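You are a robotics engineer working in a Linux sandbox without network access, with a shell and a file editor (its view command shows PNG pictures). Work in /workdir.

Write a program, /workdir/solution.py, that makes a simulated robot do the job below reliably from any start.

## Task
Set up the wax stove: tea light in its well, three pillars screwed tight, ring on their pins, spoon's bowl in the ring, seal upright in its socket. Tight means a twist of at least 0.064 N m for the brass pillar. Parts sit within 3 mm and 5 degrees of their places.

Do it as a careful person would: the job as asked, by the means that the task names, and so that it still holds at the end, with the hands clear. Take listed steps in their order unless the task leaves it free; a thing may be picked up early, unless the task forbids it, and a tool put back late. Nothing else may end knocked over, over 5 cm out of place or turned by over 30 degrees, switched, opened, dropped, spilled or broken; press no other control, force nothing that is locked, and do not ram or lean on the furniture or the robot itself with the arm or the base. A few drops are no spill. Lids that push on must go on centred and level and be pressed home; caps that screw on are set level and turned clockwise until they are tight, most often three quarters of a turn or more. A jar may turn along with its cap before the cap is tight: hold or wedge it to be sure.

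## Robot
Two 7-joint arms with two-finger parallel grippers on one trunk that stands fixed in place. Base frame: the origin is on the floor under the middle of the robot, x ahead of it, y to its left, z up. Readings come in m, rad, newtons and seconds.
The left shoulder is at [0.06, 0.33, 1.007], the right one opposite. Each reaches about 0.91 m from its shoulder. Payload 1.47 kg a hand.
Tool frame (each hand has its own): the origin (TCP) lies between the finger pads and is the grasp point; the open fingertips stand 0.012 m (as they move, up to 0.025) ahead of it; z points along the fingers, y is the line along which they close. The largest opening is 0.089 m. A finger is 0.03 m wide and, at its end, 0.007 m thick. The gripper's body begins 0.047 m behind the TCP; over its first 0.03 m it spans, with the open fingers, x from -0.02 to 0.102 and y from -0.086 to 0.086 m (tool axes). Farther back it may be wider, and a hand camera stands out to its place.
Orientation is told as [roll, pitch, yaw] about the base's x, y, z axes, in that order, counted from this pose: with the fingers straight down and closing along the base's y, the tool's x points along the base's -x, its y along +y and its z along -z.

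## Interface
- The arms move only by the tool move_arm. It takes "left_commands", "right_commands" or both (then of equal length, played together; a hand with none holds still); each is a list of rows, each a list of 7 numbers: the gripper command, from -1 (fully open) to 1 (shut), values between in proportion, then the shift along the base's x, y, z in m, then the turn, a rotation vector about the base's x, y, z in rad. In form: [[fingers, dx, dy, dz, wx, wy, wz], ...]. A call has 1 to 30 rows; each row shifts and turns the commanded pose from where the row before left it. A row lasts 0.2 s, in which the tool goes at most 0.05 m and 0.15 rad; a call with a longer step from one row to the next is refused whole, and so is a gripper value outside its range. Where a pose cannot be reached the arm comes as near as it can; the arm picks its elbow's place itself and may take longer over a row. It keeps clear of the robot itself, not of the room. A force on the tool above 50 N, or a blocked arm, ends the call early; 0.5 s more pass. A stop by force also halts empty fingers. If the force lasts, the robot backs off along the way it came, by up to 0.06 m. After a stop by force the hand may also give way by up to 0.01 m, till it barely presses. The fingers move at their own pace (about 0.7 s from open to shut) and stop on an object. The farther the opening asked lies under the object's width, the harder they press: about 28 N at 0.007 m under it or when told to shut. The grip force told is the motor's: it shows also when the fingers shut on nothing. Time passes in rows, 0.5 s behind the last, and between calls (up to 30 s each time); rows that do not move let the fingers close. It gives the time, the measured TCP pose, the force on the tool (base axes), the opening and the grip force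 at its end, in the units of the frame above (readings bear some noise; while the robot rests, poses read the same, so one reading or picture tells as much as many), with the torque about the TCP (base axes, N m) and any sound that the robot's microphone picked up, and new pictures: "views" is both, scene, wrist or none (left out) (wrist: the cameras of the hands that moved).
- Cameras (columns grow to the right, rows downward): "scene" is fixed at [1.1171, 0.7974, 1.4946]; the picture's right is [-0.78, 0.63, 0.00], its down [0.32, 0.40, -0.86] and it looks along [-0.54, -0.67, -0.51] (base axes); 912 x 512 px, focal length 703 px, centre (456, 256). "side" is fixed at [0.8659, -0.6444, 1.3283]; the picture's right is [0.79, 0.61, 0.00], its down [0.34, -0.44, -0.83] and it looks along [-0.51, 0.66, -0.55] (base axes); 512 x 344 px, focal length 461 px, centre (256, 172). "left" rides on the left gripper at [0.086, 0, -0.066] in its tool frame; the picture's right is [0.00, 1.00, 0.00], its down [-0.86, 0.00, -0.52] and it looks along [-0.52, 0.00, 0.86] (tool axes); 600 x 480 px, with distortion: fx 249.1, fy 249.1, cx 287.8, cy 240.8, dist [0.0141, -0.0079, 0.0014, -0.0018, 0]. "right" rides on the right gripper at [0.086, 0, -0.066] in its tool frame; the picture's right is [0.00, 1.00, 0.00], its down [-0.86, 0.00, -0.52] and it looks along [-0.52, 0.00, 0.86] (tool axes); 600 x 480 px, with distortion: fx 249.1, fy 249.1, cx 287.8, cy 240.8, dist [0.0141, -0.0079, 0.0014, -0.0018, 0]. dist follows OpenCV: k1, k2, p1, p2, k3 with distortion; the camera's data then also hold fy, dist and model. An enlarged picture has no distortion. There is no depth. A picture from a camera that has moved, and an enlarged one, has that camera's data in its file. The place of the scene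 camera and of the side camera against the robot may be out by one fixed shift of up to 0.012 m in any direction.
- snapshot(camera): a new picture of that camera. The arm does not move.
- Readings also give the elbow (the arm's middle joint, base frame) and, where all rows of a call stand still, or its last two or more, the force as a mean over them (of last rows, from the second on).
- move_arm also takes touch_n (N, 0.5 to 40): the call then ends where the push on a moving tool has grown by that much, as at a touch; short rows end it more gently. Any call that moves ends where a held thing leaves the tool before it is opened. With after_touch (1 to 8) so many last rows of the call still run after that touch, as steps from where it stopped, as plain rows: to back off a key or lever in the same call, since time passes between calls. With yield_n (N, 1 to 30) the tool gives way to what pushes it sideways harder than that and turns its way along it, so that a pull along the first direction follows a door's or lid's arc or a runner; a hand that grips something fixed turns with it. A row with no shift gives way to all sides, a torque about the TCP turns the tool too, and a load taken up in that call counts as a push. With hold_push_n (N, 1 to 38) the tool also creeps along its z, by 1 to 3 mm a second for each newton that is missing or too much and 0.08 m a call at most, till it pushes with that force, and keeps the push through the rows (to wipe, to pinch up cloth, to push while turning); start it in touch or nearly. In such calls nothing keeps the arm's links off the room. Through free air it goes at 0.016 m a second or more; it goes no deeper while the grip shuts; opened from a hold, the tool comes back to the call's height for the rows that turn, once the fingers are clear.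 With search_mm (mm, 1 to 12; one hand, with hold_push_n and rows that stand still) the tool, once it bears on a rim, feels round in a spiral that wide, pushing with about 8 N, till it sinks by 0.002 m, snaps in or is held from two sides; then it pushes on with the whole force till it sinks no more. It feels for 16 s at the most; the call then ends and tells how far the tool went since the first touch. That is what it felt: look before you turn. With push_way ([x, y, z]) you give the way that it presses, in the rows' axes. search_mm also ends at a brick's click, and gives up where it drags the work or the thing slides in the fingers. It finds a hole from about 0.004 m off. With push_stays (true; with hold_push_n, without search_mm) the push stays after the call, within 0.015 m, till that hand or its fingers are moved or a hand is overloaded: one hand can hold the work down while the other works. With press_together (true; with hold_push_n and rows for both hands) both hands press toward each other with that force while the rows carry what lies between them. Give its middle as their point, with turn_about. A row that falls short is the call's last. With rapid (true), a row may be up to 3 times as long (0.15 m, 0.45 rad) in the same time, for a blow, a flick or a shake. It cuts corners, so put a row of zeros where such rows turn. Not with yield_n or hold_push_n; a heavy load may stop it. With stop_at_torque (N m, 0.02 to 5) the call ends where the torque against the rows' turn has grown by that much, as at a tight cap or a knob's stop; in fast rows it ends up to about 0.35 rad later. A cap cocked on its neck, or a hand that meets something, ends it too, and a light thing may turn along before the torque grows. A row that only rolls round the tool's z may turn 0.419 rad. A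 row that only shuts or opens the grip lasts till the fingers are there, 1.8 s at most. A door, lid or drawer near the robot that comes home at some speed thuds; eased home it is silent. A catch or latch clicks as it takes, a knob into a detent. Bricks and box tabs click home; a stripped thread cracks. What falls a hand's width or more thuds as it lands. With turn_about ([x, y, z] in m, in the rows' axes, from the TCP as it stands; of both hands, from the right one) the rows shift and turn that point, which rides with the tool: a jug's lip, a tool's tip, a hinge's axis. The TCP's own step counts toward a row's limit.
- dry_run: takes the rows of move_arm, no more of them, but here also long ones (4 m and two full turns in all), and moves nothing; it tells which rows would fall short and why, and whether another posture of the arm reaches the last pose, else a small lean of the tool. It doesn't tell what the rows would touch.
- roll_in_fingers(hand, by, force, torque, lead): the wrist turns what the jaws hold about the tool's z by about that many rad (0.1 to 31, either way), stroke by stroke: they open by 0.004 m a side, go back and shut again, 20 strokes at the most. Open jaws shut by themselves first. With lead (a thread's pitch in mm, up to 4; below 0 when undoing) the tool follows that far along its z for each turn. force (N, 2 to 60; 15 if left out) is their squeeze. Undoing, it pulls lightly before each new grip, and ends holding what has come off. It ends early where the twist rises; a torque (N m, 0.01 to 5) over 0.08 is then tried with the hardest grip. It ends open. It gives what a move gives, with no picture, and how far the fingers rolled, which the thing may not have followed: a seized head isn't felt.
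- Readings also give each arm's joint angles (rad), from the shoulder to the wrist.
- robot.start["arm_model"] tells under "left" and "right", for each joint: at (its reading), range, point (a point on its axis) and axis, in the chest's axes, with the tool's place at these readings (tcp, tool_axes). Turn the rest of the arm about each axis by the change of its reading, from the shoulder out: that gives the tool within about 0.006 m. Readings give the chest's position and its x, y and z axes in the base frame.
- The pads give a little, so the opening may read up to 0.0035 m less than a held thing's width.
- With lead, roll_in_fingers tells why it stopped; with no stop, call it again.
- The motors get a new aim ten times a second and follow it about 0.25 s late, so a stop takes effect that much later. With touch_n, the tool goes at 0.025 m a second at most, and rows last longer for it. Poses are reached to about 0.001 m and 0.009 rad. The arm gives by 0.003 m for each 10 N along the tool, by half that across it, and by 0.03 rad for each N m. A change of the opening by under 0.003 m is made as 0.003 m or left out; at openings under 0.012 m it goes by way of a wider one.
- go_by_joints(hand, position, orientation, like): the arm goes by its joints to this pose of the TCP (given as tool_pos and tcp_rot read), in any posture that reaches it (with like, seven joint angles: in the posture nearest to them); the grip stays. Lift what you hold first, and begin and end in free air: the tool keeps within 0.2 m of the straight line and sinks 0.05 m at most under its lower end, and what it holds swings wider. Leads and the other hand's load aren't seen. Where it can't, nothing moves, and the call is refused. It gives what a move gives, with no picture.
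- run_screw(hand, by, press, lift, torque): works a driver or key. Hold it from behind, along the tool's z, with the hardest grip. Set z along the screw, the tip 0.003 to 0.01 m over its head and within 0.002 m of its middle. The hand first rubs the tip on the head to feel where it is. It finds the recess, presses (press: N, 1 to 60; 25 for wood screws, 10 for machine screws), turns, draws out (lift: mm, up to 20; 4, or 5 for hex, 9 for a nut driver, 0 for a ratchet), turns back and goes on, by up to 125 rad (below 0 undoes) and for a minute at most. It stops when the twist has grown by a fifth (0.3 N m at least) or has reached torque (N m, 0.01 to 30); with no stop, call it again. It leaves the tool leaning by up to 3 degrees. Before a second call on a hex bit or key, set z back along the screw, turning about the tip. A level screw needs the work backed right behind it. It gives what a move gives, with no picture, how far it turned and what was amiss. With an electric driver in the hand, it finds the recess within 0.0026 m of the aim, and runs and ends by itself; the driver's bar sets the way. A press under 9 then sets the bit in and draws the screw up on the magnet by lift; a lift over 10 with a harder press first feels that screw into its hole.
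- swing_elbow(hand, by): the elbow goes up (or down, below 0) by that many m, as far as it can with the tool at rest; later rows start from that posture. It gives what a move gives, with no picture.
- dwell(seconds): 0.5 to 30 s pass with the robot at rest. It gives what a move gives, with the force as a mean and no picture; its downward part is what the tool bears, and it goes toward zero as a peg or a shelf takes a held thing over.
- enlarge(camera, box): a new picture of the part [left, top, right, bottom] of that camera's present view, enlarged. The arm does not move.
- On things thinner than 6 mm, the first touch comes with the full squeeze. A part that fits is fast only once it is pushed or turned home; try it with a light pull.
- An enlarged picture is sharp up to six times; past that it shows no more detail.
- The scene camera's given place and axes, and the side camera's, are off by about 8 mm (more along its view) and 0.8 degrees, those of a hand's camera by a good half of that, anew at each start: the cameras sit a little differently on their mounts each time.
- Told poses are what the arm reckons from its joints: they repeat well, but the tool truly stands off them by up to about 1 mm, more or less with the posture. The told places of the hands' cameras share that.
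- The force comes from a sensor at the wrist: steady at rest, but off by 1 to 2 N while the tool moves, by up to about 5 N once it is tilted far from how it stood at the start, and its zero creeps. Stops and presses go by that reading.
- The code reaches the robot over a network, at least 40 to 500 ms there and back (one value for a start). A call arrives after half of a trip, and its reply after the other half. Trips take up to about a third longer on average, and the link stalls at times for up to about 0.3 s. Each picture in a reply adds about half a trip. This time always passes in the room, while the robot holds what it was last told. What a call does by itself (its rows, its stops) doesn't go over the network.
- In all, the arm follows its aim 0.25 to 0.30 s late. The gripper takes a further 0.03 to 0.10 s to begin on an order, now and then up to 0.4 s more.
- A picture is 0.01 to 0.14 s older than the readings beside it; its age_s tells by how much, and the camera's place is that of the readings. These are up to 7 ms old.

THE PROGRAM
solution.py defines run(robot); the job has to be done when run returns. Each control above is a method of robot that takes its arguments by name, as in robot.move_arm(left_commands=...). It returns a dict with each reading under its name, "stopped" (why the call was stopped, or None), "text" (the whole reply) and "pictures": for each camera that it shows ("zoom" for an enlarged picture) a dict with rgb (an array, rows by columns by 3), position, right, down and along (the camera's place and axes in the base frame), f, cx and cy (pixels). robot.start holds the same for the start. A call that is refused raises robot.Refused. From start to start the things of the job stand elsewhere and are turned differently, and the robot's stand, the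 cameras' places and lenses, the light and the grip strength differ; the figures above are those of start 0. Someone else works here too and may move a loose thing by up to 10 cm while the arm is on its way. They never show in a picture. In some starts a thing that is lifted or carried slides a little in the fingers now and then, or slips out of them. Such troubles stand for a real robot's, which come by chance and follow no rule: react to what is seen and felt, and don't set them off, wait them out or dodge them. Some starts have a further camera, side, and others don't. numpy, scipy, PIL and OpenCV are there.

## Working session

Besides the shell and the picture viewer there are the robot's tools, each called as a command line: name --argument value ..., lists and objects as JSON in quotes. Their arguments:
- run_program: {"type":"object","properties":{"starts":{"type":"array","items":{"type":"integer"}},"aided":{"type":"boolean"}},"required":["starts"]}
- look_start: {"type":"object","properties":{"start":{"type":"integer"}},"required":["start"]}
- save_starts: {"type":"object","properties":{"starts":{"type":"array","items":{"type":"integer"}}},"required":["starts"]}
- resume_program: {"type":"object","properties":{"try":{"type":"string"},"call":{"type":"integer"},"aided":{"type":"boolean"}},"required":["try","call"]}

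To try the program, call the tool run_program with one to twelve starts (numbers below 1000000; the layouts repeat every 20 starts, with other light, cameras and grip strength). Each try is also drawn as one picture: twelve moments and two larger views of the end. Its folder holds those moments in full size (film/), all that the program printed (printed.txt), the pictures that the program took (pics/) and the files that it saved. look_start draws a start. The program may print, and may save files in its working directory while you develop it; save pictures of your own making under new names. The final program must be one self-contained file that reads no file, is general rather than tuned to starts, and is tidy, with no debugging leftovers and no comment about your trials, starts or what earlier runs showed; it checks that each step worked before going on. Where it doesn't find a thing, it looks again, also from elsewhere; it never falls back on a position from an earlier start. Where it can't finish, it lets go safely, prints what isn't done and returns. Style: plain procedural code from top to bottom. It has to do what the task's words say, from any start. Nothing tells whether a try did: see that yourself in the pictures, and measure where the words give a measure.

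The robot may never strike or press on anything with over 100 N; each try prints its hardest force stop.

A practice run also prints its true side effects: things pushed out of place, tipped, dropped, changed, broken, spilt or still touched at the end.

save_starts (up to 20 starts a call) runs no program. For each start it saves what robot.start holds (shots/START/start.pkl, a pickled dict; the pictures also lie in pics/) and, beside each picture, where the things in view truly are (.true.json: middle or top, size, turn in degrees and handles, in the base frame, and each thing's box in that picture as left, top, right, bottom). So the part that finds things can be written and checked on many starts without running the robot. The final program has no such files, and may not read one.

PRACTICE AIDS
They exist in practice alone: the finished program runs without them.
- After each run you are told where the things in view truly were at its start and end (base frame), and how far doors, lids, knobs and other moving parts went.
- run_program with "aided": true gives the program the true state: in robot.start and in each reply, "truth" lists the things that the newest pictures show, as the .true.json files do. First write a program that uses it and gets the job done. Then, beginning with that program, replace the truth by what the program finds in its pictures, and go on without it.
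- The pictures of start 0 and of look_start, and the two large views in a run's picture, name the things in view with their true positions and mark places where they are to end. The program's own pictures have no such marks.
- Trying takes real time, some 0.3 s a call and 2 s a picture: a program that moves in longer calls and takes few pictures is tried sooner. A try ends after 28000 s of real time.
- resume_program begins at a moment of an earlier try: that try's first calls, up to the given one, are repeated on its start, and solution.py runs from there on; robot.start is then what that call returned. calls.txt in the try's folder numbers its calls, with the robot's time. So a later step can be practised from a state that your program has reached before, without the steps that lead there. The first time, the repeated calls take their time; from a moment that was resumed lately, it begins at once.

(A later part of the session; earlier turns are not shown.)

```bash
cd /workdir; cat src/d_cam.py src/e_find.py
```

```text
# ---------------------------------------------------------------- pictures

LENS = frame([0.086, 0, -0.066], turn(-0.5436 * Y) @ turn(np.pi / 2 * Z))
LEAST_FALL = {"marble": 0.08, "yellow": 0.08, "red": 0.03, "light": 0.06, "brown": 0.04}
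LEAST_CHANGE = 0.035


def channels(rgb):
    """Maps in which the materials stand out, whatever the brightness."""
    smooth = cv2.GaussianBlur(rgb.astype(np.float32), (0, 0), 0.9)
    red, green, blue = np.moveaxis(smooth, 2, 0)
    r, g, b = np.log(red + 8), np.log(green + 8), np.log(blue + 8)
    light = (r + g + b) / 3
    marble = (1.5 * blue - 0.5 * red) / (np.percentile(green, 90) + 1)
    edge = cv2.morphologyEx(light, cv2.MORPH_GRADIENT, np.ones((5, 5)))
    return {"colour": smooth, "yellow": g - b, "red": r - g, "light": light, "brown": r - g - 0.3 * light,
            "marble": marble, "edge": edge, "wax": marble - edge}


def look(job, hand, point, radius):
    """An enlarged picture of a ball round the point, from where the hand is."""
    settle(job)
    lens = job.lens[hand]
    height, width = lens["rgb"].shape[:2]
    x, y, z = apply(inv(tool(job, hand) @ LENS @ job.mount[hand]), point)
    z = max(z, 0.03)
    half = np.array([width, height]) * np.clip(lens["f"] * radius / z / height, 1 / 12, 0.5)
    middle = np.clip(np.array([x, y]) / z * lens["f"] + [lens["cx"], lens["cy"]],
                     half, [width, height] - half)
    box = [int(round(v)) for v in (*(middle - half), *(middle + half))]
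    picture = call(job, "enlarge", camera=hand, box=box)["pictures"]["zoom"]
    axes = np.array([picture["right"], picture["down"], picture["along"]]).T
    wrist = frame(job.now[hand + "_tool_pos"], turn(rotvec(axes)) @ LENS[:3, :3].T)
    view = SimpleNamespace(wrist=wrist, pose=wrist @ LENS @ job.mount[hand], f=picture["f"],
                           centre=np.array([picture["cx"], picture["cy"]]) - 0.5,
                           maps=channels(picture["rgb"]))
    return blanked(view, [apply(wrist, points) for points in finger_shapes(gap(job, hand))])


def blanked(view, shapes, margin=0):
    """A copy of the view that shows nothing of these convex shapes, nor of so many pixels round them."""
    maps = {channel: image.copy() for channel, image in view.maps.items()}
    for points, image in product(shapes, maps.values()):
        corners = hull(view, points)[1].round().astype(np.int32)
        cv2.fillConvexPoly(image, corners, [np.nan] * 3)
        cv2.polylines(image, [corners], True, [np.nan] * 3, 1 + 2 * margin)
    return SimpleNamespace(**{**vars(view), "maps": maps})


def finger_shapes(opening):
    """Convex outlines of the fingers, their links and the gripper's body, in the tool frame."""
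    half, tip = opening / 2 / MM, fingertip(opening) / MM
    shapes = [block((-30, 30), (-60, 60), (-47, -80))]
    for side in (-1, 1):
        shapes.append(np.vstack([
            block((-15, 15), (side * half, side * (half + 7)), (tip,)),
            block((-15, 15), (side * half, side * (half + 12)), (tip - 38,))]))
        shapes.append(np.vstack([
            block((-19, 19), (side * (half + 3), side * (half + 24)), (tip - 36, tip - 60)),
            block((-19, 19), (side * 10, side * 48), (-60,))]))
    return shapes


def project(view, points):
    seen = (points - view.pose[:3, 3]) @ view.pose[:3, :3]
    return seen[..., :2] / np.maximum(seen[..., 2:], MM) * view.f + view.centre


def sample(image, pixels):
    """The image's values at rows of pixels; not a number where it shows nothing."""
    pixels = np.clip(pixels, -9, 9999).astype(np.float32)
    return np.vstack([cv2.remap(image, pixels[first:first + 30000], None, cv2.INTER_LINEAR,
                                borderValue=[np.nan] * 3) for first in range(0, len(pixels), 30000)])


def hull(view, points):
    """The corners of a convex shape's outline: their indices, and their pixels."""
    pixels = project(view, points)
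    corners = cv2.convexHull(pixels.astype(np.float32), returnPoints=False)[:, 0]
    return corners, pixels[corners]


def covered(view, points, pixels, margin):
    corners = hull(view, points)[1]
    outward = unit((np.roll(corners, -1, 0) - corners)[:, ::-1] * [1, -1])
    return (pixels @ outward.T - (corners * outward).sum(1) < margin).all(1)


def outline(view, points):
    """Evenly spread points on a convex shape's outline, and its outward normals in the picture."""
    corners, pixels = hull(view, points)
    sides = np.roll(pixels, -1, 0) - pixels
    ends = np.r_[0, np.cumsum(norm(sides, axis=1) + 1e-6)]
    count = int(np.clip(ends[-1] / 5, 12, 100))
    marks = (np.arange(count) + 0.5) * ends[-1] / count
    side = np.searchsorted(ends, marks) - 1
    share = ((marks - ends[side]) / np.diff(ends)[side])[:, None]
    spots = points[corners[side]] * (1 - share) + points[np.roll(corners, -1)[side]] * share
    return spots, unit(sides[side][:, ::-1] * [1, -1])


def visible_outlines(view, shape, T, hidden):
    """For each piece of a shape at pose T, the points of its outline that the view can show."""
    eye = view.pose[:3, 3]
    placed = [apply(T, part.points) for part in shape]
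    for part, points in zip(shape, placed):
        spots, normals = outline(view, points)
        pixels = project(view, spots)
        keep = np.ones(len(spots), bool)
        if part.kind == "solid":
            for other, other_points in zip(shape, placed):
                if other is not part and other.kind == "solid":
                    keep &= ~covered(view, other_points, pixels + normals, 0.5)
        else:
            keep &= unit(eye - spots) @ T[:3, 2] * (-1 if part.kind == "sole" else 1) > 0.15
        if part.kind == "bore":
            keep &= ((spots - points.mean(0)) * (eye - spots)).sum(1) > 0
        if part.kind == "top":
            share = apply(inv(T), spots)[:, :2] / part.points.max(0)[:2]
            beyond = share * apply(inv(T), eye)[:2] / part.points.max(0)[:2]
            keep &= ((abs(share) > 0.999) & (beyond < 1)).any(1) & (abs(share).min(1) < 0.8)
        for other_points in hidden:
            keep &= ~covered(view, other_points, pixels, 2.0) | (spots[:, 2] > other_points[:, 2].max() - 2 * MM)
        if keep.any():
            yield part, spots[keep], normals[keep]


def pixel_size(view, spots):
    return max(np.median(apply(inv(view.pose), spots)[:, 2]), 0.03) / view.f


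def edge_profiles(view, part, spots, normals, steps):
    """Across an outline: how fast the colour changes, and how much that is like the piece's edge."""
    across = project(view, spots)[:, None] + normals[:, None] * steps[:, None]
    along = (normals[:, ::-1] * [1, -1])[:, None]
    colour = np.mean([sample(view.maps["colour"], across + s * along) for s in (-2, 0, 2)], 0)
    change = norm(colour[:, 3:-1] - colour[:, 1:-3], axis=2)
    strength = change / (norm(colour[:, 2:-2], axis=2) + 40) / LEAST_CHANGE
    if part.channel:
        values = part.sign * sample(view.maps[part.channel], across)
        strength = np.minimum(strength, (values[:, :-4] - values[:, 4:]) / LEAST_FALL[part.channel])
    return change, strength


def find_edges(view, part, spots, normals, reach):
    """Searches across an outline for the piece's edge: its offsets, where found, where in view."""
    size = pixel_size(view, spots)
    half = int((reach + part.lip) / size) + 2
    steps = np.arange(-half - 3, half + 4.0)
    change, strength = edge_profiles(view, part, spots, normals, steps)
    shown = np.isfinite(strength[:, half - 1:half + 4]).all(1)
    before, at, after = change[:, :-2], change[:, 1:-1], change[:, 2:]
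    peaks = (at >= before) & (at > after) & (strength[:, 1:-1] > 1)
    strength = np.where(peaks, strength[:, 1:-1], 0)
    for step in range(2, int(part.lip / size) + 1):
        strength[:, :-step] *= ~peaks[:, step:]
    merit = strength / (strength + 1.5) * (1 - 0.6 * (steps[3:-3] / half) ** 2)
    best = np.arange(len(spots)), merit.argmax(1)
    bend = np.minimum(before[best] - 2 * at[best] + after[best], -1e-9)
    offset = steps[3:-3][best[1]] + 0.5 * (before[best] - after[best]) / bend
    return offset * size, shown & (merit[best] > 0), shown


def fit(views, shape, T, spread, reaches, basis=None, hidden=(), least=12):
    """Moves a shape from pose T till its outlines lie on the edges in the views.

    spread is how far it may plausibly shift and turn along the axes of basis (its own
    frame if none is given); each outline may also seem a little too wide or too narrow.
    Gives the pose and the share of the outlines that is matched. That share is not a
    number, and so neither high nor low, where less than least points of them are in view.
    """
    basis = T if basis is None else basis
    local, x, matched = inv(basis) @ T, np.zeros(6), 0.0
    for reach in np.array(reaches) * MM:
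        slopes, offsets, blurs, total = [], [], [], 0
        for view in views:
            for part, spots, normals in visible_outlines(view, shape, T, list(hidden)):
                offset, found, shown = find_edges(view, part, spots, normals, reach)
                seen = apply(inv(view.pose), spots)
                push = np.c_[normals, -(normals * seen[:, :2] / seen[:, 2:]).sum(1)]
                push = push @ view.pose[:3, :3].T @ basis[:3, :3]
                arm = apply(inv(basis), spots) - x[:3]
                slopes.append(np.c_[push, np.cross(arm, push)][found])
                offsets.append(offset[found])
                blurs.append(np.hypot(0.35 * MM, pixel_size(view, spots)))
                total += shown.sum()
        counts = list(map(len, offsets))
        if total < least:
            return basis @ local, np.nan
        if sum(counts) < 8:
            return T, 0.0
        J = np.c_[np.vstack(slopes), np.repeat(np.eye(len(counts)), counts, 0)]
        r, blur, step = np.concatenate(offsets), np.repeat(blurs, counts), np.zeros(J.shape[1])
        prior = np.r_[spread, 0.6 * np.array(blurs)] ** -2.0
        pull = prior * np.r_[x, np.zeros(len(counts))]
        for share in (1, 0.5, 0.3, 0.2, 0.2):
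            softness = np.maximum(share * reach, 0.4 * blur)
            weight = 0.3 / (1 + ((r - J @ step) / softness) ** 2) / np.maximum(blur, 0.5 * reach) ** 2
            step = np.linalg.solve((J.T * weight) @ J + np.diag(prior), (J.T * weight) @ r - pull)
        x = np.r_[x[:3] + step[:3], rotvec(turn(step[3:6]) @ turn(x[3:]))]
        T = basis @ nudge(x) @ local
        matched = (abs(r - J[:, :6] @ step[:6]) < np.maximum(blur, 0.4 * reach)).sum() / total
    return T, matched


# ---------------------------------------------------------------- finding things

COUNT = {"base": 1, "tray": 2, "tea light": 1, "pillar": 3, "ring": 1, "spoon": 1, "seal": 1}
ZONES = np.array([(0.55, 0.0), (0.55, 0.25), (0.53, -0.24), (0.5, 0.48), (0.5, -0.48),
                  (0.72, 0.16), (0.72, -0.16)])
SIGHT = {"tea light": 0.035, "pillar": 0.04, "ring": 0.055, "spoon": 0.08, "seal": 0.055}
HINTED, SEEN, SURE = 0.2, 0.42, 0.75
JOLTS = [s * v for v in np.diag([0.004] * 3 + [0.14] * 2 + [0.07])[::-1] for s in (1, -1)]
END_FOR_END = frame(PILLAR_HEIGHT * Z, turn(np.pi * X))
TOP_FOR_BOTTOM = frame(16 * MM * Z, turn(np.pi * X))
MATCHED = 0.5


def likeness(views, m, places, axes):
    """How well the views show a mark of a part at each of the places and axes; 1 is best."""
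    pairs = []
    for view in views:
        into_view = view.pose[:3, :3].T
        origins = ((places - view.pose[:3, 3]) @ into_view.T).astype(np.float32)
        turned = (into_view @ axes).astype(np.float32)
        if m.kind == "flanks":
            turned[..., 0] = unit(np.cross(origins, turned[..., 2]))
        values = []
        for points in (m.inside, m.outside):
            seen = origins[:, None] + (turned @ points.T.astype(np.float32)).swapaxes(-1, -2)
            pixels = seen[..., :2] / np.maximum(seen[..., 2:], MM) * view.f + view.centre
            values.append(sample(view.maps[m.channel], pixels))
        if m.kind == "flat":
            values[0][abs((unit(origins) * turned[..., 2]).sum(1)) < 0.3] = np.nan
        pairs.append(np.clip((values[0] - values[1]) / m.contrast, -1, 1))
    pairs = np.hstack(pairs)
    return np.nansum(pairs, 1) / np.maximum(np.isfinite(pairs).sum(1), 0.7 * pairs.shape[1])


def candidates(views, name, spot, radius, heights, tilts):
    """Rough poses of a part whose first mark lies near the spot at one of the heights and tilts."""
    first, *others = MARKS[name]
    middle, attitudes = first.inside.mean(0), np.array(ATTITUDES[name])
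    steps = np.arange(-radius, radius, 3 * MM)
    places = np.stack(np.meshgrid(spot[0] + steps, spot[1] + steps, heights), -1).reshape(-1, 3)
    scores = np.array([likeness(views, first, places - tilt @ middle, tilt) for tilt in tilts])
    tilt, place = np.unravel_index(np.argsort(-scores, None)[:1000], scores.shape)
    axes = (np.array(tilts)[tilt, None] @ attitudes).reshape(-1, 3, 3)
    places, scores = (np.repeat(a, len(attitudes), 0) for a in (places[place], scores[tilt, place]))
    for m in others:
        scores = scores + likeness(views, m, places - axes @ middle, axes)
        best = np.argsort(-scores)[:20000]
        places, axes, scores = places[best], axes[best], scores[best]
    found = []
    while len(found) < 3 + 2 * COUNT[name] and len(scores) and scores[0] > 0.35 * len(MARKS[name]):
        found.append(frame(places[0] - axes[0] @ middle, axes[0]))
        rest = norm(places - places[0], axis=1) > 12 * MM
        places, axes, scores = places[rest], axes[rest], scores[rest]
    return found


def lying(T):
    return T[2, 2] < 0.7


def standing(name, T):
    return name in ("tea light", "pillar", "seal") and angle_between(T[:3, 2], Z) < 0.13


def middle_of(name, T):
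    return apply(T, SHAPES[name][0].points.mean(0))


def centre_of(name, T):
    return apply(T, (BODIES[name].min(0) + BODIES[name].max(0)) / 2)


def apart(name, T, U):
    return norm(middle_of(name, T) - middle_of(name, U))


def solids(name, T):
    return [apply(T, part.points) for part in SHAPES[name] if part.kind == "solid"]


def on_the_stove(job, but=None):
    return [points for name, T in job.done if T is not but for points in solids(name, job.base @ T)]


def still_loose(job, name):
    return COUNT[name] - sum(other == name for other, _ in job.done)


def fit_loose(job, views, name, T, reaches=(6, 4, 3, 2, 1.5, 1.2)):
    """Fits a part that rests by itself; a turned part that is nearly upright stands plumb."""
    plumb, pivot = standing(name, T), frame(middle_of(name, T))
    if plumb:
        T = pivot @ frame(axes=turn(swing(T[:3, 2], Z))) @ inv(pivot) @ T
    tilt = 0.004 if plumb else 0.02 if name in ("base", "tray") else 0.15
    spread = [0.01, 0.01, 0.001 if name == "tray" else 0.01, tilt, tilt, 0.15]
    return fit(views, SHAPES[name], T, spread, reaches, pivot, [] if name == "base" else on_the_stove(job))


def rated_fit(job, views, name, T):
    """How much the views show a loose part near pose T, and its fitted pose."""
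    T, matched = fit_loose(job, views, name, T)
    if min(apply(T, part.points)[:, 2].min() for part in SHAPES[name]) < job.table - 5 * MM:
        return 0, T
    alike = np.mean([likeness(views, m, T[None, :3, 3], T[None, :3, :3]) for m in MARKS[name]])
    return np.nan_to_num(matched) * alike, T


def best_fit(job, views, name, rating, T):
    """Fits a part again from poses round a doubtful one, since a fit may catch on a wrong edge."""
    for jolt in JOLTS:
        if rating < SURE:
            pivot = frame(middle_of(name, T))
            new_rating, U = rated_fit(job, views, name, pivot @ nudge(jolt) @ inv(pivot) @ T)
            if new_rating > rating + 0.03:
                rating, T = new_rating, U
    return rating, T


def right_way_round(job, views, T):
    """The pose of a lying pillar, whose ends differ only by the pin."""
    return max((fit_loose(job, views, "pillar", U) for U in (T, T @ END_FOR_END)), key=lambda f: f[1])[0]


def facing(view, T):
    return unit(view.pose[:3, 3] - T[:3, 3]) @ T[:3, 2]


def by_its_wick(views, T):
    """The pose of a tea light, whose top differs from its plain bottom by the wick in the middle."""
    T = max((T, T @ TOP_FOR_BOTTOM), key=lambda U: max(facing(view, U) for view in views))
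    spots = apply(T, block(np.arange(-5, 5, 0.4), np.arange(-5, 5, 0.4), [16]))
    lights = [sample(view.maps["light"], project(view, spots)[None]) for view in views if facing(view, T) > 0.2]
    plain = all(np.percentile(abs(light - np.median(light)), 99) < 0.11 for light in lights)
    return T @ TOP_FOR_BOTTOM if plain else T


def distinct(name, rated, count):
    """The best of the rated poses that lie apart from each other, best first."""
    kept, least = [], {"tray": 0.15, "pillar": 0.011}.get(name, 0.022)
    for rating, T in sorted(rated, key=lambda r: -r[0]):
        if rating > HINTED and all(apart(name, T, U) > least for _, U in kept):
            kept.append((rating, T))
    return kept[:count]


def detect(job, views, name, spot, radius):
    """Ratings and poses of what looks like a part near the spot that is not yet in its place."""
    highest = 95 if name in ("ring", "spoon") and job.done else 52
    rests = {"tray": [16], "base": range(4, 46, 6)}.get(name, range(5, highest, 6))
    count = still_loose(job, name)
    if name in ("pillar", "seal"):
        views = [blanked(view, on_the_stove(job), 1) for view in views]  # brass there looks too much like them
    fallen = name in PROPPED and job.setbacks and name == steps_left(job)[0][0]
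    rated = [rated_fit(job, views, name, T) for tilts in [STANDING] + (PROPPED[name] if fallen else [])
             for T in candidates(views, name, spot, radius, job.table + np.array(rests) * MM, tilts)]
    if name in job.loose:
        rated = [best_fit(job, views, name, *r) for r in distinct(name, rated, count + 1)]
    if name == "pillar":
        rated = [(rating, right_way_round(job, views, T) if lying(T) else T) for rating, T in rated]
    if name == "tea light":
        rated = [(rating, by_its_wick(views, T)) for rating, T in rated]
    return distinct(name, rated, count)


def view_from(job, hand, point, radius, twist, distance, pitch=0.0):
    """Brings the hand's camera to bear on a point, and takes a picture."""
    axes = posed(job, hand, point, twist)[:3, :3] @ turn(pitch * Y)
    for away in distance + np.arange(0, 0.2, 0.02):
        T = eased(job, hand, frame(point - axes @ apply(LENS, away * Z), axes), point)
        if apply(T, carried_points(job, hand))[:, 2].min() > job.table + CRUISE:
            break
    travel(job, hand, T)
    return look(job, hand, point, radius)


def two_views(job, hand, point, radius, twists):
    take_turn(job, hand)
    if gap(job, hand) < 0.08:
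        rise(job, hand)
        set_fingers(job, hand, OPEN)
    order = sorted(twists, key=lambda t: abs(t - twist_now(job, hand)))
    return [view_from(job, hand, point, radius, t, 0.14 + radius) for t in order]


def nearer_hand(spot):
    return "left" if spot[1] > 0 else "right"


def take_note(job, name, rated):
    """Notes where parts of a kind were seen anew, keeps the places of the others, and gives the new ones."""
    fresh = [T for rating, T in rated if rating > SEEN]
    unseen = [T for T in job.loose[name] if all(apart(name, T, U) > 0.012 for U in fresh)]
    job.loose[name] = (fresh + unseen)[:still_loose(job, name)]
    return fresh


def survey(job, hand, spot, radius, twists):
    """Looks at a part of the table from two sides, and notes anew what lies there."""
    views = two_views(job, hand, np.r_[spot[:2], job.table + 0.02], radius, twists)
    rated = {name: detect(job, views, name, spot, radius) for name in job.loose if still_loose(job, name)}
    for name in rated:
        take_note(job, name, rated[name])
    return views, rated


def note_trays(job, views, spot, radius):
    for T in [T for rating, T in detect(job, views, "tray", spot, radius) if rating > 0.35]:
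        job.fixed += [("tray", T), ("tray floor", T)]
        for U in (T, T @ spin(np.pi)):
            if np.mean([likeness(views, m, U[None, :3, 3], U[:3, :3]) for m in MARKS["fittings"]]) > 0.5:
                job.fixed.append(("fittings", U))


def search_plan(job, last_seen):
    """Where to look, how wide and from which sides: at the last places first, then all over."""
    aside = 0.9 * (job.setbacks % 3)
    for spot in last_seen:
        yield spot, 0.16, (1.0 + aside, 2.7 + aside)
    for twists in ((0.6, 2.4), (3.6, 5.4)):
        for spot in sorted(ZONES, key=lambda z: norm(z - last_seen[0][:2]) if last_seen else 0):
            yield spot, 0.22, twists


def find(job, name):
    """Gives views that show loose parts of a kind, and their poses; what does not stand gets a close look."""
    for spot, radius, twists in search_plan(job, [centre_of(name, T) for T in job.loose[name]]):
        hand = nearer_hand(spot)
        views, rated = survey(job, hand, spot, radius, twists)
        plain = [T for rating, T in rated[name] if rating > SEEN and standing(name, T)]
        if plain:
            return views, plain
        for _, T in rated[name]:
            spot, radius = centre_of(name, T), SIGHT[name] + 0.02
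            views = two_views(job, hand, spot, radius, twists)
            fresh = take_note(job, name, detect(job, views, name, spot, radius))
            if fresh:
                return views, fresh
    raise Unfinished(f"the {name} is nowhere to be seen")


def find_base(job, hand):
    last_seen = [] if job.base is None else [job.base[:3, 3]]
    for spot, radius, twists in search_plan(job, last_seen):
        views = two_views(job, hand, np.r_[spot[:2], job.table + 0.02], radius, twists)
        found = detect(job, views, "base", spot, radius + 0.06)
        if found:
            job.base = found[0][1]
            return
    raise Unfinished("the stove's base is nowhere to be seen")


def calibrate(job, hand):
    """Finds how the camera sits on its mount, from views of the base; tells whether that worked."""
    take_turn(job, hand)
    sights, spread = [], [0.02] * 3 + [0.03] * 3
    for twist, pitch, distance in ((0.6, -0.35, 0.22), (0.6, 0.15, 0.22), (1.7, 0, 0.2),
                                   (2.9, 0.35, 0.22), (2.9, -0.2, 0.22)):
        view = view_from(job, hand, job.base[:3, 3], 0.115, twist, distance, pitch)
        T, _ = fit([view], SHAPES["base"][:3], job.base, spread, (14, 10, 7, 5, 3, 2))
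        T, matched = fit([view], SHAPES["base"], T, spread, (2, 1, 0.6, 0.5))
        if matched > MATCHED:
            sights.append((view.wrist @ LENS, inv(view.pose) @ T))

    def misses(x):
        errors = [inv(job.base @ nudge(x[6:])) @ camera @ nudge(x[:6]) @ seen for camera, seen in sights]
        return np.concatenate([np.r_[e[:3, 3], 0.2 * rotvec(e[:3, :3])] for e in errors]) / MM

    if len(sights) < 4:
        return False
    solution = least_squares(misses, np.zeros(12), x_scale=MM, loss="cauchy", f_scale=0.3)
    if solution.fun.std() > 0.6:
        return False
    job.mount[hand], job.base = nudge(solution.x[:6]), job.base @ nudge(solution.x[6:])
    job.table = apply(job.base, block((-90, 90), (-40, 40), [0]))[:, 2].min() - SLAB_HEIGHT
    return True


def get_bearings(job):
    """Finds the base, calibrates both hand cameras on it, and takes stock of the table."""
    for hand, zone in (("right", ZONES[2]), ("left", ZONES[1])):
        for attempt in range(4):
            if attempt or job.base is None:
                find_base(job, hand)
            if calibrate(job, hand):
                break
        else:
            raise Unfinished(f"the {hand} camera's views of the base do not agree")
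        spot = zone + [0, job.base[1, 3]]
        note_trays(job, survey(job, hand, spot, 0.22, (0.6, 2.4))[0], spot, 0.22)
```

```bash
cd /workdir; cat src/g_steps.py
```

```text
# ---------------------------------------------------------------- the steps

ENTRY = {"tea light": WELL_DEPTH, "pillar": STUD_HEIGHT, "ring": 6.1 * MM, "spoon": 13.1 * MM,
         "seal": SOCKET_DEPTH}
THREAD = 2.3 * MM
FINE = (3, 2, 1, 0.6, 0.5)
FLAT = ("ring", "spoon")  # these turn and tip easily in the fingers


def look_again(job, hand, name, T, views):
    """Checks that a loose part is still at pose T, and gives its pose from all views of it."""
    view = look(job, hand, centre_of(name, T), SIGHT[name])
    found, matched = fit_loose(job, [view], name, T, FINE)
    if matched < 0.45 or norm(centre_of(name, found) - centre_of(name, T)) > 5 * MM:
        raise Setback(f"the {name} is not where it was seen")
    views.append(view)
    return fit_loose(job, views, name, T, FINE)[0]


def pick_up(job, hand, grip, views):
    name, pose = grip.name, grip.source @ inv(grip.held)
    travel(job, hand, pose)
    set_fingers(job, hand, grip.opening)
    T = look_again(job, hand, name, grip.source, views)
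    pose[:3, 3] = apply(T @ inv(grip.held), grip.point) - pose[:3, :3] @ grip.point
    above = frame(0.02 * unit(Z - pose[2, 1] * pose[:3, 1])) @ pose
    if move(job, hand, above, 0.01, touch_n=3) or move(job, hand, pose, 0.01, touch_n=3):
        settle(job)
        pose, short = raised(tool(job, hand), 1.5 * MM), tool(job, hand)[2, 3] - pose[2, 3]
        if short > MM:
            tips = hand_boxes(grip.opening)[0].T / MM
            tips = block(np.linspace(*tips[0], 7), np.r_[tips[1], -tips[1]], tips[2, 1:])
            job.felt.append(apply(tool(job, hand), tips))
            raise Setback(f"the fingers met something beside the {name}")
        move(job, hand, pose)
    trim(job, hand, pose, grip.point, 0.6 * MM)
    T = look_again(job, hand, name, T, views)
    set_fingers(job, hand, 0)
    settle(job)
    if not -4 * MM < gap(job, hand) - grip.width < 2.5 * MM:
        set_fingers(job, hand, grip.opening)
        raise Setback(f"the fingers did not close on the {name} alone")
    job.loose[name] = [U for U in job.loose[name] if U is not grip.source]
    if name == "pillar" and standing(name, T) and T[2, 3] < job.table + SLAB_HEIGHT / 2:
        job.fixed.append(("peg", T))
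    held = inv(tool(job, hand)) @ T
    grip.held = grip.taken = frame(-apply(held @ inv(grip.held), grip.point) * Y) @ held
    grip.source, job.load[hand] = T, grip
    move(job, hand, frame(15 * MM * Z + from_under_the_ring(job, name, T)) @ tool(job, hand), 0.005)


def drag_clear(job, name, T, views):
    """Draws a part that is hemmed in a little aside, with shut fingers on its top."""
    chosen = press_on(job, name, T)
    if chosen is None:
        return
    hand, pose = chosen
    take_turn(job, hand)
    travel(job, hand, pose)
    look_again(job, hand, name, T, views)
    set_fingers(job, hand, 0)
    if move(job, hand, raised(pose, 8 * MM), 0.01, touch_n=3):
        raise Setback(f"the fingers met something over the {name}")
    trim(job, hand, raised(pose, 8 * MM), np.zeros(3), 0.6 * MM)
    if move(job, hand, raised(pose, -8 * MM), 0.002, touch_n=3):
        move(job, hand, frame(way_out(job, name, T)) @ tool(job, hand), 0.003, hold_push_n=4)


def fit_load(view, grip):
    """The pose of a held part: about as it was taken, or else as little slid as the view allows."""
    across = view.wrist[:3, 1]
    level = unit(np.cross(Z, across))
    basis = frame(apply(view.wrist, grip.point), np.c_[level, across, np.cross(level, across)])
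    spread = [0.0004, 0.0005, 0.004, 0.15 if grip.name == "spoon" else 0.01,
              0.02 if grip.name == "tea light" else 0.2, 0.1 if grip.name in FLAT else 0.01]
    angles = [a * Y for a in (0, -0.15, 0.15, -0.3, 0.3, -0.5, 0.5)]
    if grip.name in FLAT:
        angles += [a * Z for a in (-0.1, 0.1, -0.2, 0.2)]
    before, best = inv(basis) @ view.wrist @ grip.taken, (0.3, view.wrist @ grip.held)
    for angle, shift in product(sorted(angles, key=norm), (0, 3, 6, 9, 12, 15, 18, -3, -6)):
        if best[0] < 0.9 - norm(angle):
            guess = basis @ nudge(np.r_[shift * MM * Z, angle]) @ before
            T, matched = fit([view], SHAPES[grip.name], guess, spread, FINE, basis)
            slide = inv(basis) @ T @ inv(before)
            rating = matched - norm(rotvec(slide[:3, :3])) - 5 * norm(slide[:3, 3])
            if matched > 0.55 and rating > best[0]:
                best = rating, T
    return best[1]


def measure_load(job, hand):
    """Finds how the part sits in the fingers now; tells whether it has slid."""
    grip = job.load[hand]
    settle(job)
    view = look(job, hand, centre_of(grip.name, tool(job, hand) @ grip.held), 1.2 * SIGHT[grip.name])
    grip.held = inv(view.wrist) @ fit_load(view, grip)
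    slid = norm(apply(grip.held - grip.taken, BODIES[grip.name]), axis=1).max() > 3 * MM
    if slid:
        grip.taken = grip.held
    return slid


def measure_base(job, hand, views):
    """Finds the base anew in the views; false if they show that it is not where it was."""
    load = job.load[hand]
    hidden = on_the_stove(job) + (solids(load.name, views[0].wrist @ load.held) if load else [])
    spread = [0.003, 0.003, 0.0007, 0.002, 0.002, 0.02]
    T, matched = fit(views, SHAPES["base"], job.base, spread, (5,) + FINE, hidden=hidden, least=25)
    if matched < 0.45:
        return False
    job.base = T
    return True


def carry_over(job, hand, seat):
    """Brings the load over its seat, and checks there that it and the base are as they were."""
    grip = job.load[hand]
    for _ in range(4):
        take_turn(job, hand)
        travel(job, hand, job.base @ seat @ inv(grip.held))
        slid = measure_load(job, hand)
        there = measure_base(job, hand, [look(job, hand, job.base[:3, 3], 0.11)])
        if there and not slid:
            return seat
        if not there:
            find_base(job, OTHER[hand])
        cost, seat = best_seat(job, hand, grip, [seat @ spin(-heading(seat[:3, 0]))])
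        if cost > 2 * TOO_COSTLY:
            break
    raise Setback(f"the {grip.name} could not be brought over its place")


def lower_into(job, hand, seat, entry, rest):
    """Lowers the load into a seat that is entry deep; tells whether it bears there, rest high."""
    grip = job.load[hand]
    slack, push = max(0.5 * (entry - rest), 2 * MM), 5 if entry and grip.name not in FLAT else 3

    def aim(height):
        return job.base @ frame(height * Z) @ seat @ inv(grip.held)

    def is_down(lowest):
        settle(job)
        x, y, z = (inv(job.base) @ tool(job, hand) @ grip.held - seat)[:3, 3]
        return lowest < z - rest < slack and np.hypot(x, y) < 7 * MM

    for attempt in range(3):
        if move(job, hand, aim(entry + 8 * MM), 0.01, touch_n=3):
            move(job, hand, raised(tool(job, hand), 8 * MM))
        measure_load(job, hand)
        if not measure_base(job, hand, [look(job, hand, apply(job.base, seat[:3, 3] / 2), 0.085)]):
            return False
        move(job, hand, aim(entry + 4 * MM), 0.01, touch_n=3)
        trim(job, hand, aim(entry + 4 * MM), grip.held[:3, 3], 0.5 * MM)
        if move(job, hand, raised(tool(job, hand), rest - entry - 9 * MM), 0.002, touch_n=push):
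            if is_down(-6 * MM):
                return True
            if entry and grip.name != "spoon":
                play(job, hand, [[job.grip[hand], 0, 0, 0, 0, 0, 0]] * 3, hold_push_n=5,
                     search_mm=3 + attempt, push_way=(-job.base[:3, 2]).tolist())
        measure_load(job, hand)  # a part may give way in the fingers before its seat is felt
        if is_down(-3 * MM):
            return True
        move(job, hand, raised(tool(job, hand), entry - rest))
    return False


def let_go(job, hand):
    grip, job.load[hand] = job.load[hand], None
    job.loose[grip.name].insert(0, tool(job, hand) @ grip.held)
    set_fingers(job, hand, let_go_opening(grip))


def put_back(job, hand):
    """Sets the load down where it was taken from."""
    grip = job.load[hand]
    take_turn(job, hand)
    pose = grip.source @ inv(grip.held)
    travel(job, hand, pose)
    move(job, hand, raised(pose, -5 * MM), 0.005, touch_n=3)
    let_go(job, hand)


def screw_pose(job, hand, seat):
    foot = job.base @ seat
    return posed(job, hand, apply(foot, (SCREW_HOLD + THREAD) * Z), np.pi, swing(Z, foot[:3, 2]))


def reach_for_screwing(job, seat):
    """Brings a hand's open fingers round the pillar that stands on a stud; gives that hand."""
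    cost, hand = min((awkwardness(job, h, screw_pose(job, h, seat)) + (h in job.parked), h) for h in SIDE)
    if cost == np.inf:
        raise Unfinished("neither arm reaches a pillar's stud from above")
    take_turn(job, hand)
    travel(job, hand, screw_pose(job, hand, seat))
    set_fingers(job, hand, 0.026)
    if not measure_base(job, hand, [look(job, hand, apply(job.base, seat[:3, 3]), 0.08)]):
        find_base(job, hand)
        raise Setback("the base is not where it was seen")
    if move(job, hand, screw_pose(job, hand, seat), 0.01, touch_n=3):
        raise Setback("the fingers met something beside the pillar")
    trim(job, hand, screw_pose(job, hand, seat), np.zeros(3), 0.6 * MM)
    return hand


def screw_tight(job, hand):
    """Turns the pillar between the fingers clockwise, till it stands a twist well over the one asked."""
    for _ in range(2):
        reply = call(job, "roll_in_fingers", hand=hand, by=22, force=15, torque=0.085, lead=0.8)
        tight = "twist" in (reply["stopped"] or "")
        if tight:
            call(job, "roll_in_fingers", hand=hand, by=0.5, force=15, torque=0.1)
            break
    set_fingers(job, hand, 0.026)
    if not tight:
        raise Setback("the pillar did not come tight")


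def sits_in(T, seat, within):
    off = inv(seat) @ T
    return max(norm(off[:2, 3]), abs(off[2, 3])) < within and angle_between(off[:3, 2], Z) < np.radians(4)


def misplaced(job, views):
    """Those of the parts put on the stove that the views show not to sit in their places."""
    for name, seat in job.done:
        newest = seat is job.done[-1][1]
        if name == "pillar" and not newest:
            continue  # it is screwed fast
        T, matched = fit(views, SHAPES[name], job.base @ seat, [0.003] * 3 + [0.05] * 2 + [0.2],
                         FINE, hidden=on_the_stove(job, but=seat), least=25)
        if name == "tea light" and newest:
            T = by_its_wick(views, T)
        if matched < 0.35 or newest and not (matched > 0 and sits_in(T, job.base @ seat, 2 * MM)):
            yield name, seat


def inspect(job):
    """Looks at the stove from several sides. What does not sit in its place counts as loose again."""
    hand, wrong = min(SIDE, key=lambda h: h in job.parked), job.done
    for twists in ((1.2, 2.9), (2.2, 4.2), (0.6, 3.6)):
        views = two_views(job, hand, apply(job.base, 0.02 * Z), 0.1, twists)
        if not measure_base(job, hand, views):
            find_base(job, hand)
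            continue
        wrong = [(name, seat) for name, seat in misplaced(job, views) if any(seat is T for _, T in wrong)]
        if not wrong:
            job.checked = True
            return
    for name, seat in wrong:
        job.loose[name].insert(0, job.base @ seat)
    job.done = [(name, seat) for name, seat in job.done if not any(seat is T for _, T in wrong)]
    job.checked = True
    raise Setback("not seen in place: " + ", ".join(name for name, _ in wrong))


def carry_to(job, name, views, poses, places, legs=4):
    """Takes one of the parts at these poses and lowers it into a place; gives the hand and the seat.

    A part that cannot go there in one grip is set down on the way. A tea light stays
    as it is put, so it is taken again at once, for so many legs at the most.
    """
    chosen = plan(job, name, poses, places)
    direct = chosen is not None
    if not direct and name not in FLAT:
        chosen = plan(job, name, poses, RESTS) or plan_to_turn(job, name, poses[0])
    if chosen is None or job.setbacks % 3 == 2 and chosen[1].cost > 10:
        job.felt.clear()
        if not standing(name, poses[0]):
            drag_clear(job, name, poses[0], views)
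        raise Setback(f"no good way was found to take the {name} as it lay")
    hand, grip, seat = chosen
    pick_up(job, hand, grip, views)
    entry, rest = (ENTRY[name], THREAD if name == "pillar" else grip.drop) if direct else (0, 0)
    for _ in range(2):
        seat = carry_over(job, hand, seat)
        if lower_into(job, hand, seat, entry, rest):
            if direct:
                return hand, seat
            let_go(job, hand)
            if name == "tea light" and legs > 1:
                return carry_to(job, name, [], job.loose[name][:1], places, legs - 1)
            raise Setback(f"the {name} was set down on the way, to be taken anew")
    raise Setback(f"the {name} did not go down into its place")


def bring(job, name, places):
    """One go at taking a loose part to one of the places on the base, and making it fast."""
    views, poses = find(job, name)
    within = (4.5 if name == "pillar" else 2) * MM
    there = [(T, P) for T, P in product(poses, places) if sits_in(T, job.base @ P, within)]
    if there:
        T, seat = there[0]
        hand, seat = nearer_hand(T[:3, 3]), seat @ spin(heading((inv(job.base) @ T)[:3, 0]))
        job.loose[name].sort(key=lambda U: U is not T)
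    else:
        hand, seat = carry_to(job, name, views, poses, places)
        let_go(job, hand)
    if name == "pillar":
        now, wanted = tool(job, hand), screw_pose(job, hand, seat)
        if norm(now[:3, 3] - wanted[:3, 3]) > 2.5 * MM or angle_between(now[:3, 2], wanted[:3, 2]) > 0.035:
            hand = reach_for_screwing(job, seat)
        screw_tight(job, hand)
    job.loose[name].pop(0)
    job.done.append((name, seat))
    job.checked = False


def free_hands(job):
    """Sets down what the hands hold, and lifts them clear."""
    for hand in sorted(SIDE, key=lambda h: h in job.parked):
        try:
            if job.load[hand]:
                put_back(job, hand)
            rise(job, hand)
        except Setback as setback:
            print("Setback:", setback)


STEPS = [("tea light", [frame(WELL - WELL_DEPTH * Z)]),
         ("pillar", [frame(at) for at in STUDS]),
         ("ring", [frame(WELL + PILLAR_HEIGHT * Z)]),
         ("spoon", [frame(WELL + (PILLAR_HEIGHT + RING_HEIGHT) * Z)]),
         ("seal", [frame(SOCKET - SOCKET_DEPTH * Z)])]


def steps_left(job):
    """The parts that are not all in their places, in order, each with its free places."""
    free = [(name, [P for P in places if all(norm(T[:3, 3] - P[:3, 3]) > MM for _, T in job.done)])
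            for name, places in STEPS]
    return [(name, places) for name, places in free if places]


def assemble(job):
    """Does the steps in their order, checks the stove after each, and begins one again after a setback."""
    most_done = 0
    while job.setbacks < 10:
        try:
            free_hands(job)
            if not job.checked:
                inspect(job)
            if not steps_left(job):
                return
            if len(job.done) > most_done:
                most_done, job.setbacks = len(job.done), 0
            bring(job, *steps_left(job)[0])
        except Setback as setback:
            print("Setback:", setback)
            job.setbacks += 1
            if not still_loose(job, "ring"):
                job.checked = False  # what only rests on the pins is easily knocked off
    raise Unfinished("one step failed too often")


def new_job(robot):
    """What is known as the work goes on."""
    start = robot.start
    chest = np.array(start["chest position"])
    return SimpleNamespace(
        robot=robot, now=start, settled=False, lens=start["pictures"], parked=set(), setbacks=0,
        shoulder={h: chest + start["arm_model"][h]["point"][0] for h in SIDE},
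        grip={h: -1.0 for h in SIDE}, load={h: None for h in SIDE}, mount={h: np.eye(4) for h in SIDE},
        table=0.76,  # a first guess at its height, till the base has been measured
        base=None, fixed=[], felt=[], loose={name: [] for name, _ in STEPS}, done=[], checked=True)


def run(robot):
    job = new_job(robot)
    try:
        get_bearings(job)
        assemble(job)
        for hand in sorted(SIDE, key=lambda h: h in job.parked):
            park(job, hand)
        print("The wax stove is set up.")
    except (Unfinished, Setback, robot.Refused) as trouble:
        print(f"Stopped: {trouble}. Not done:", ", ".join(name for name, _ in steps_left(job)))
        free_hands(job)
```

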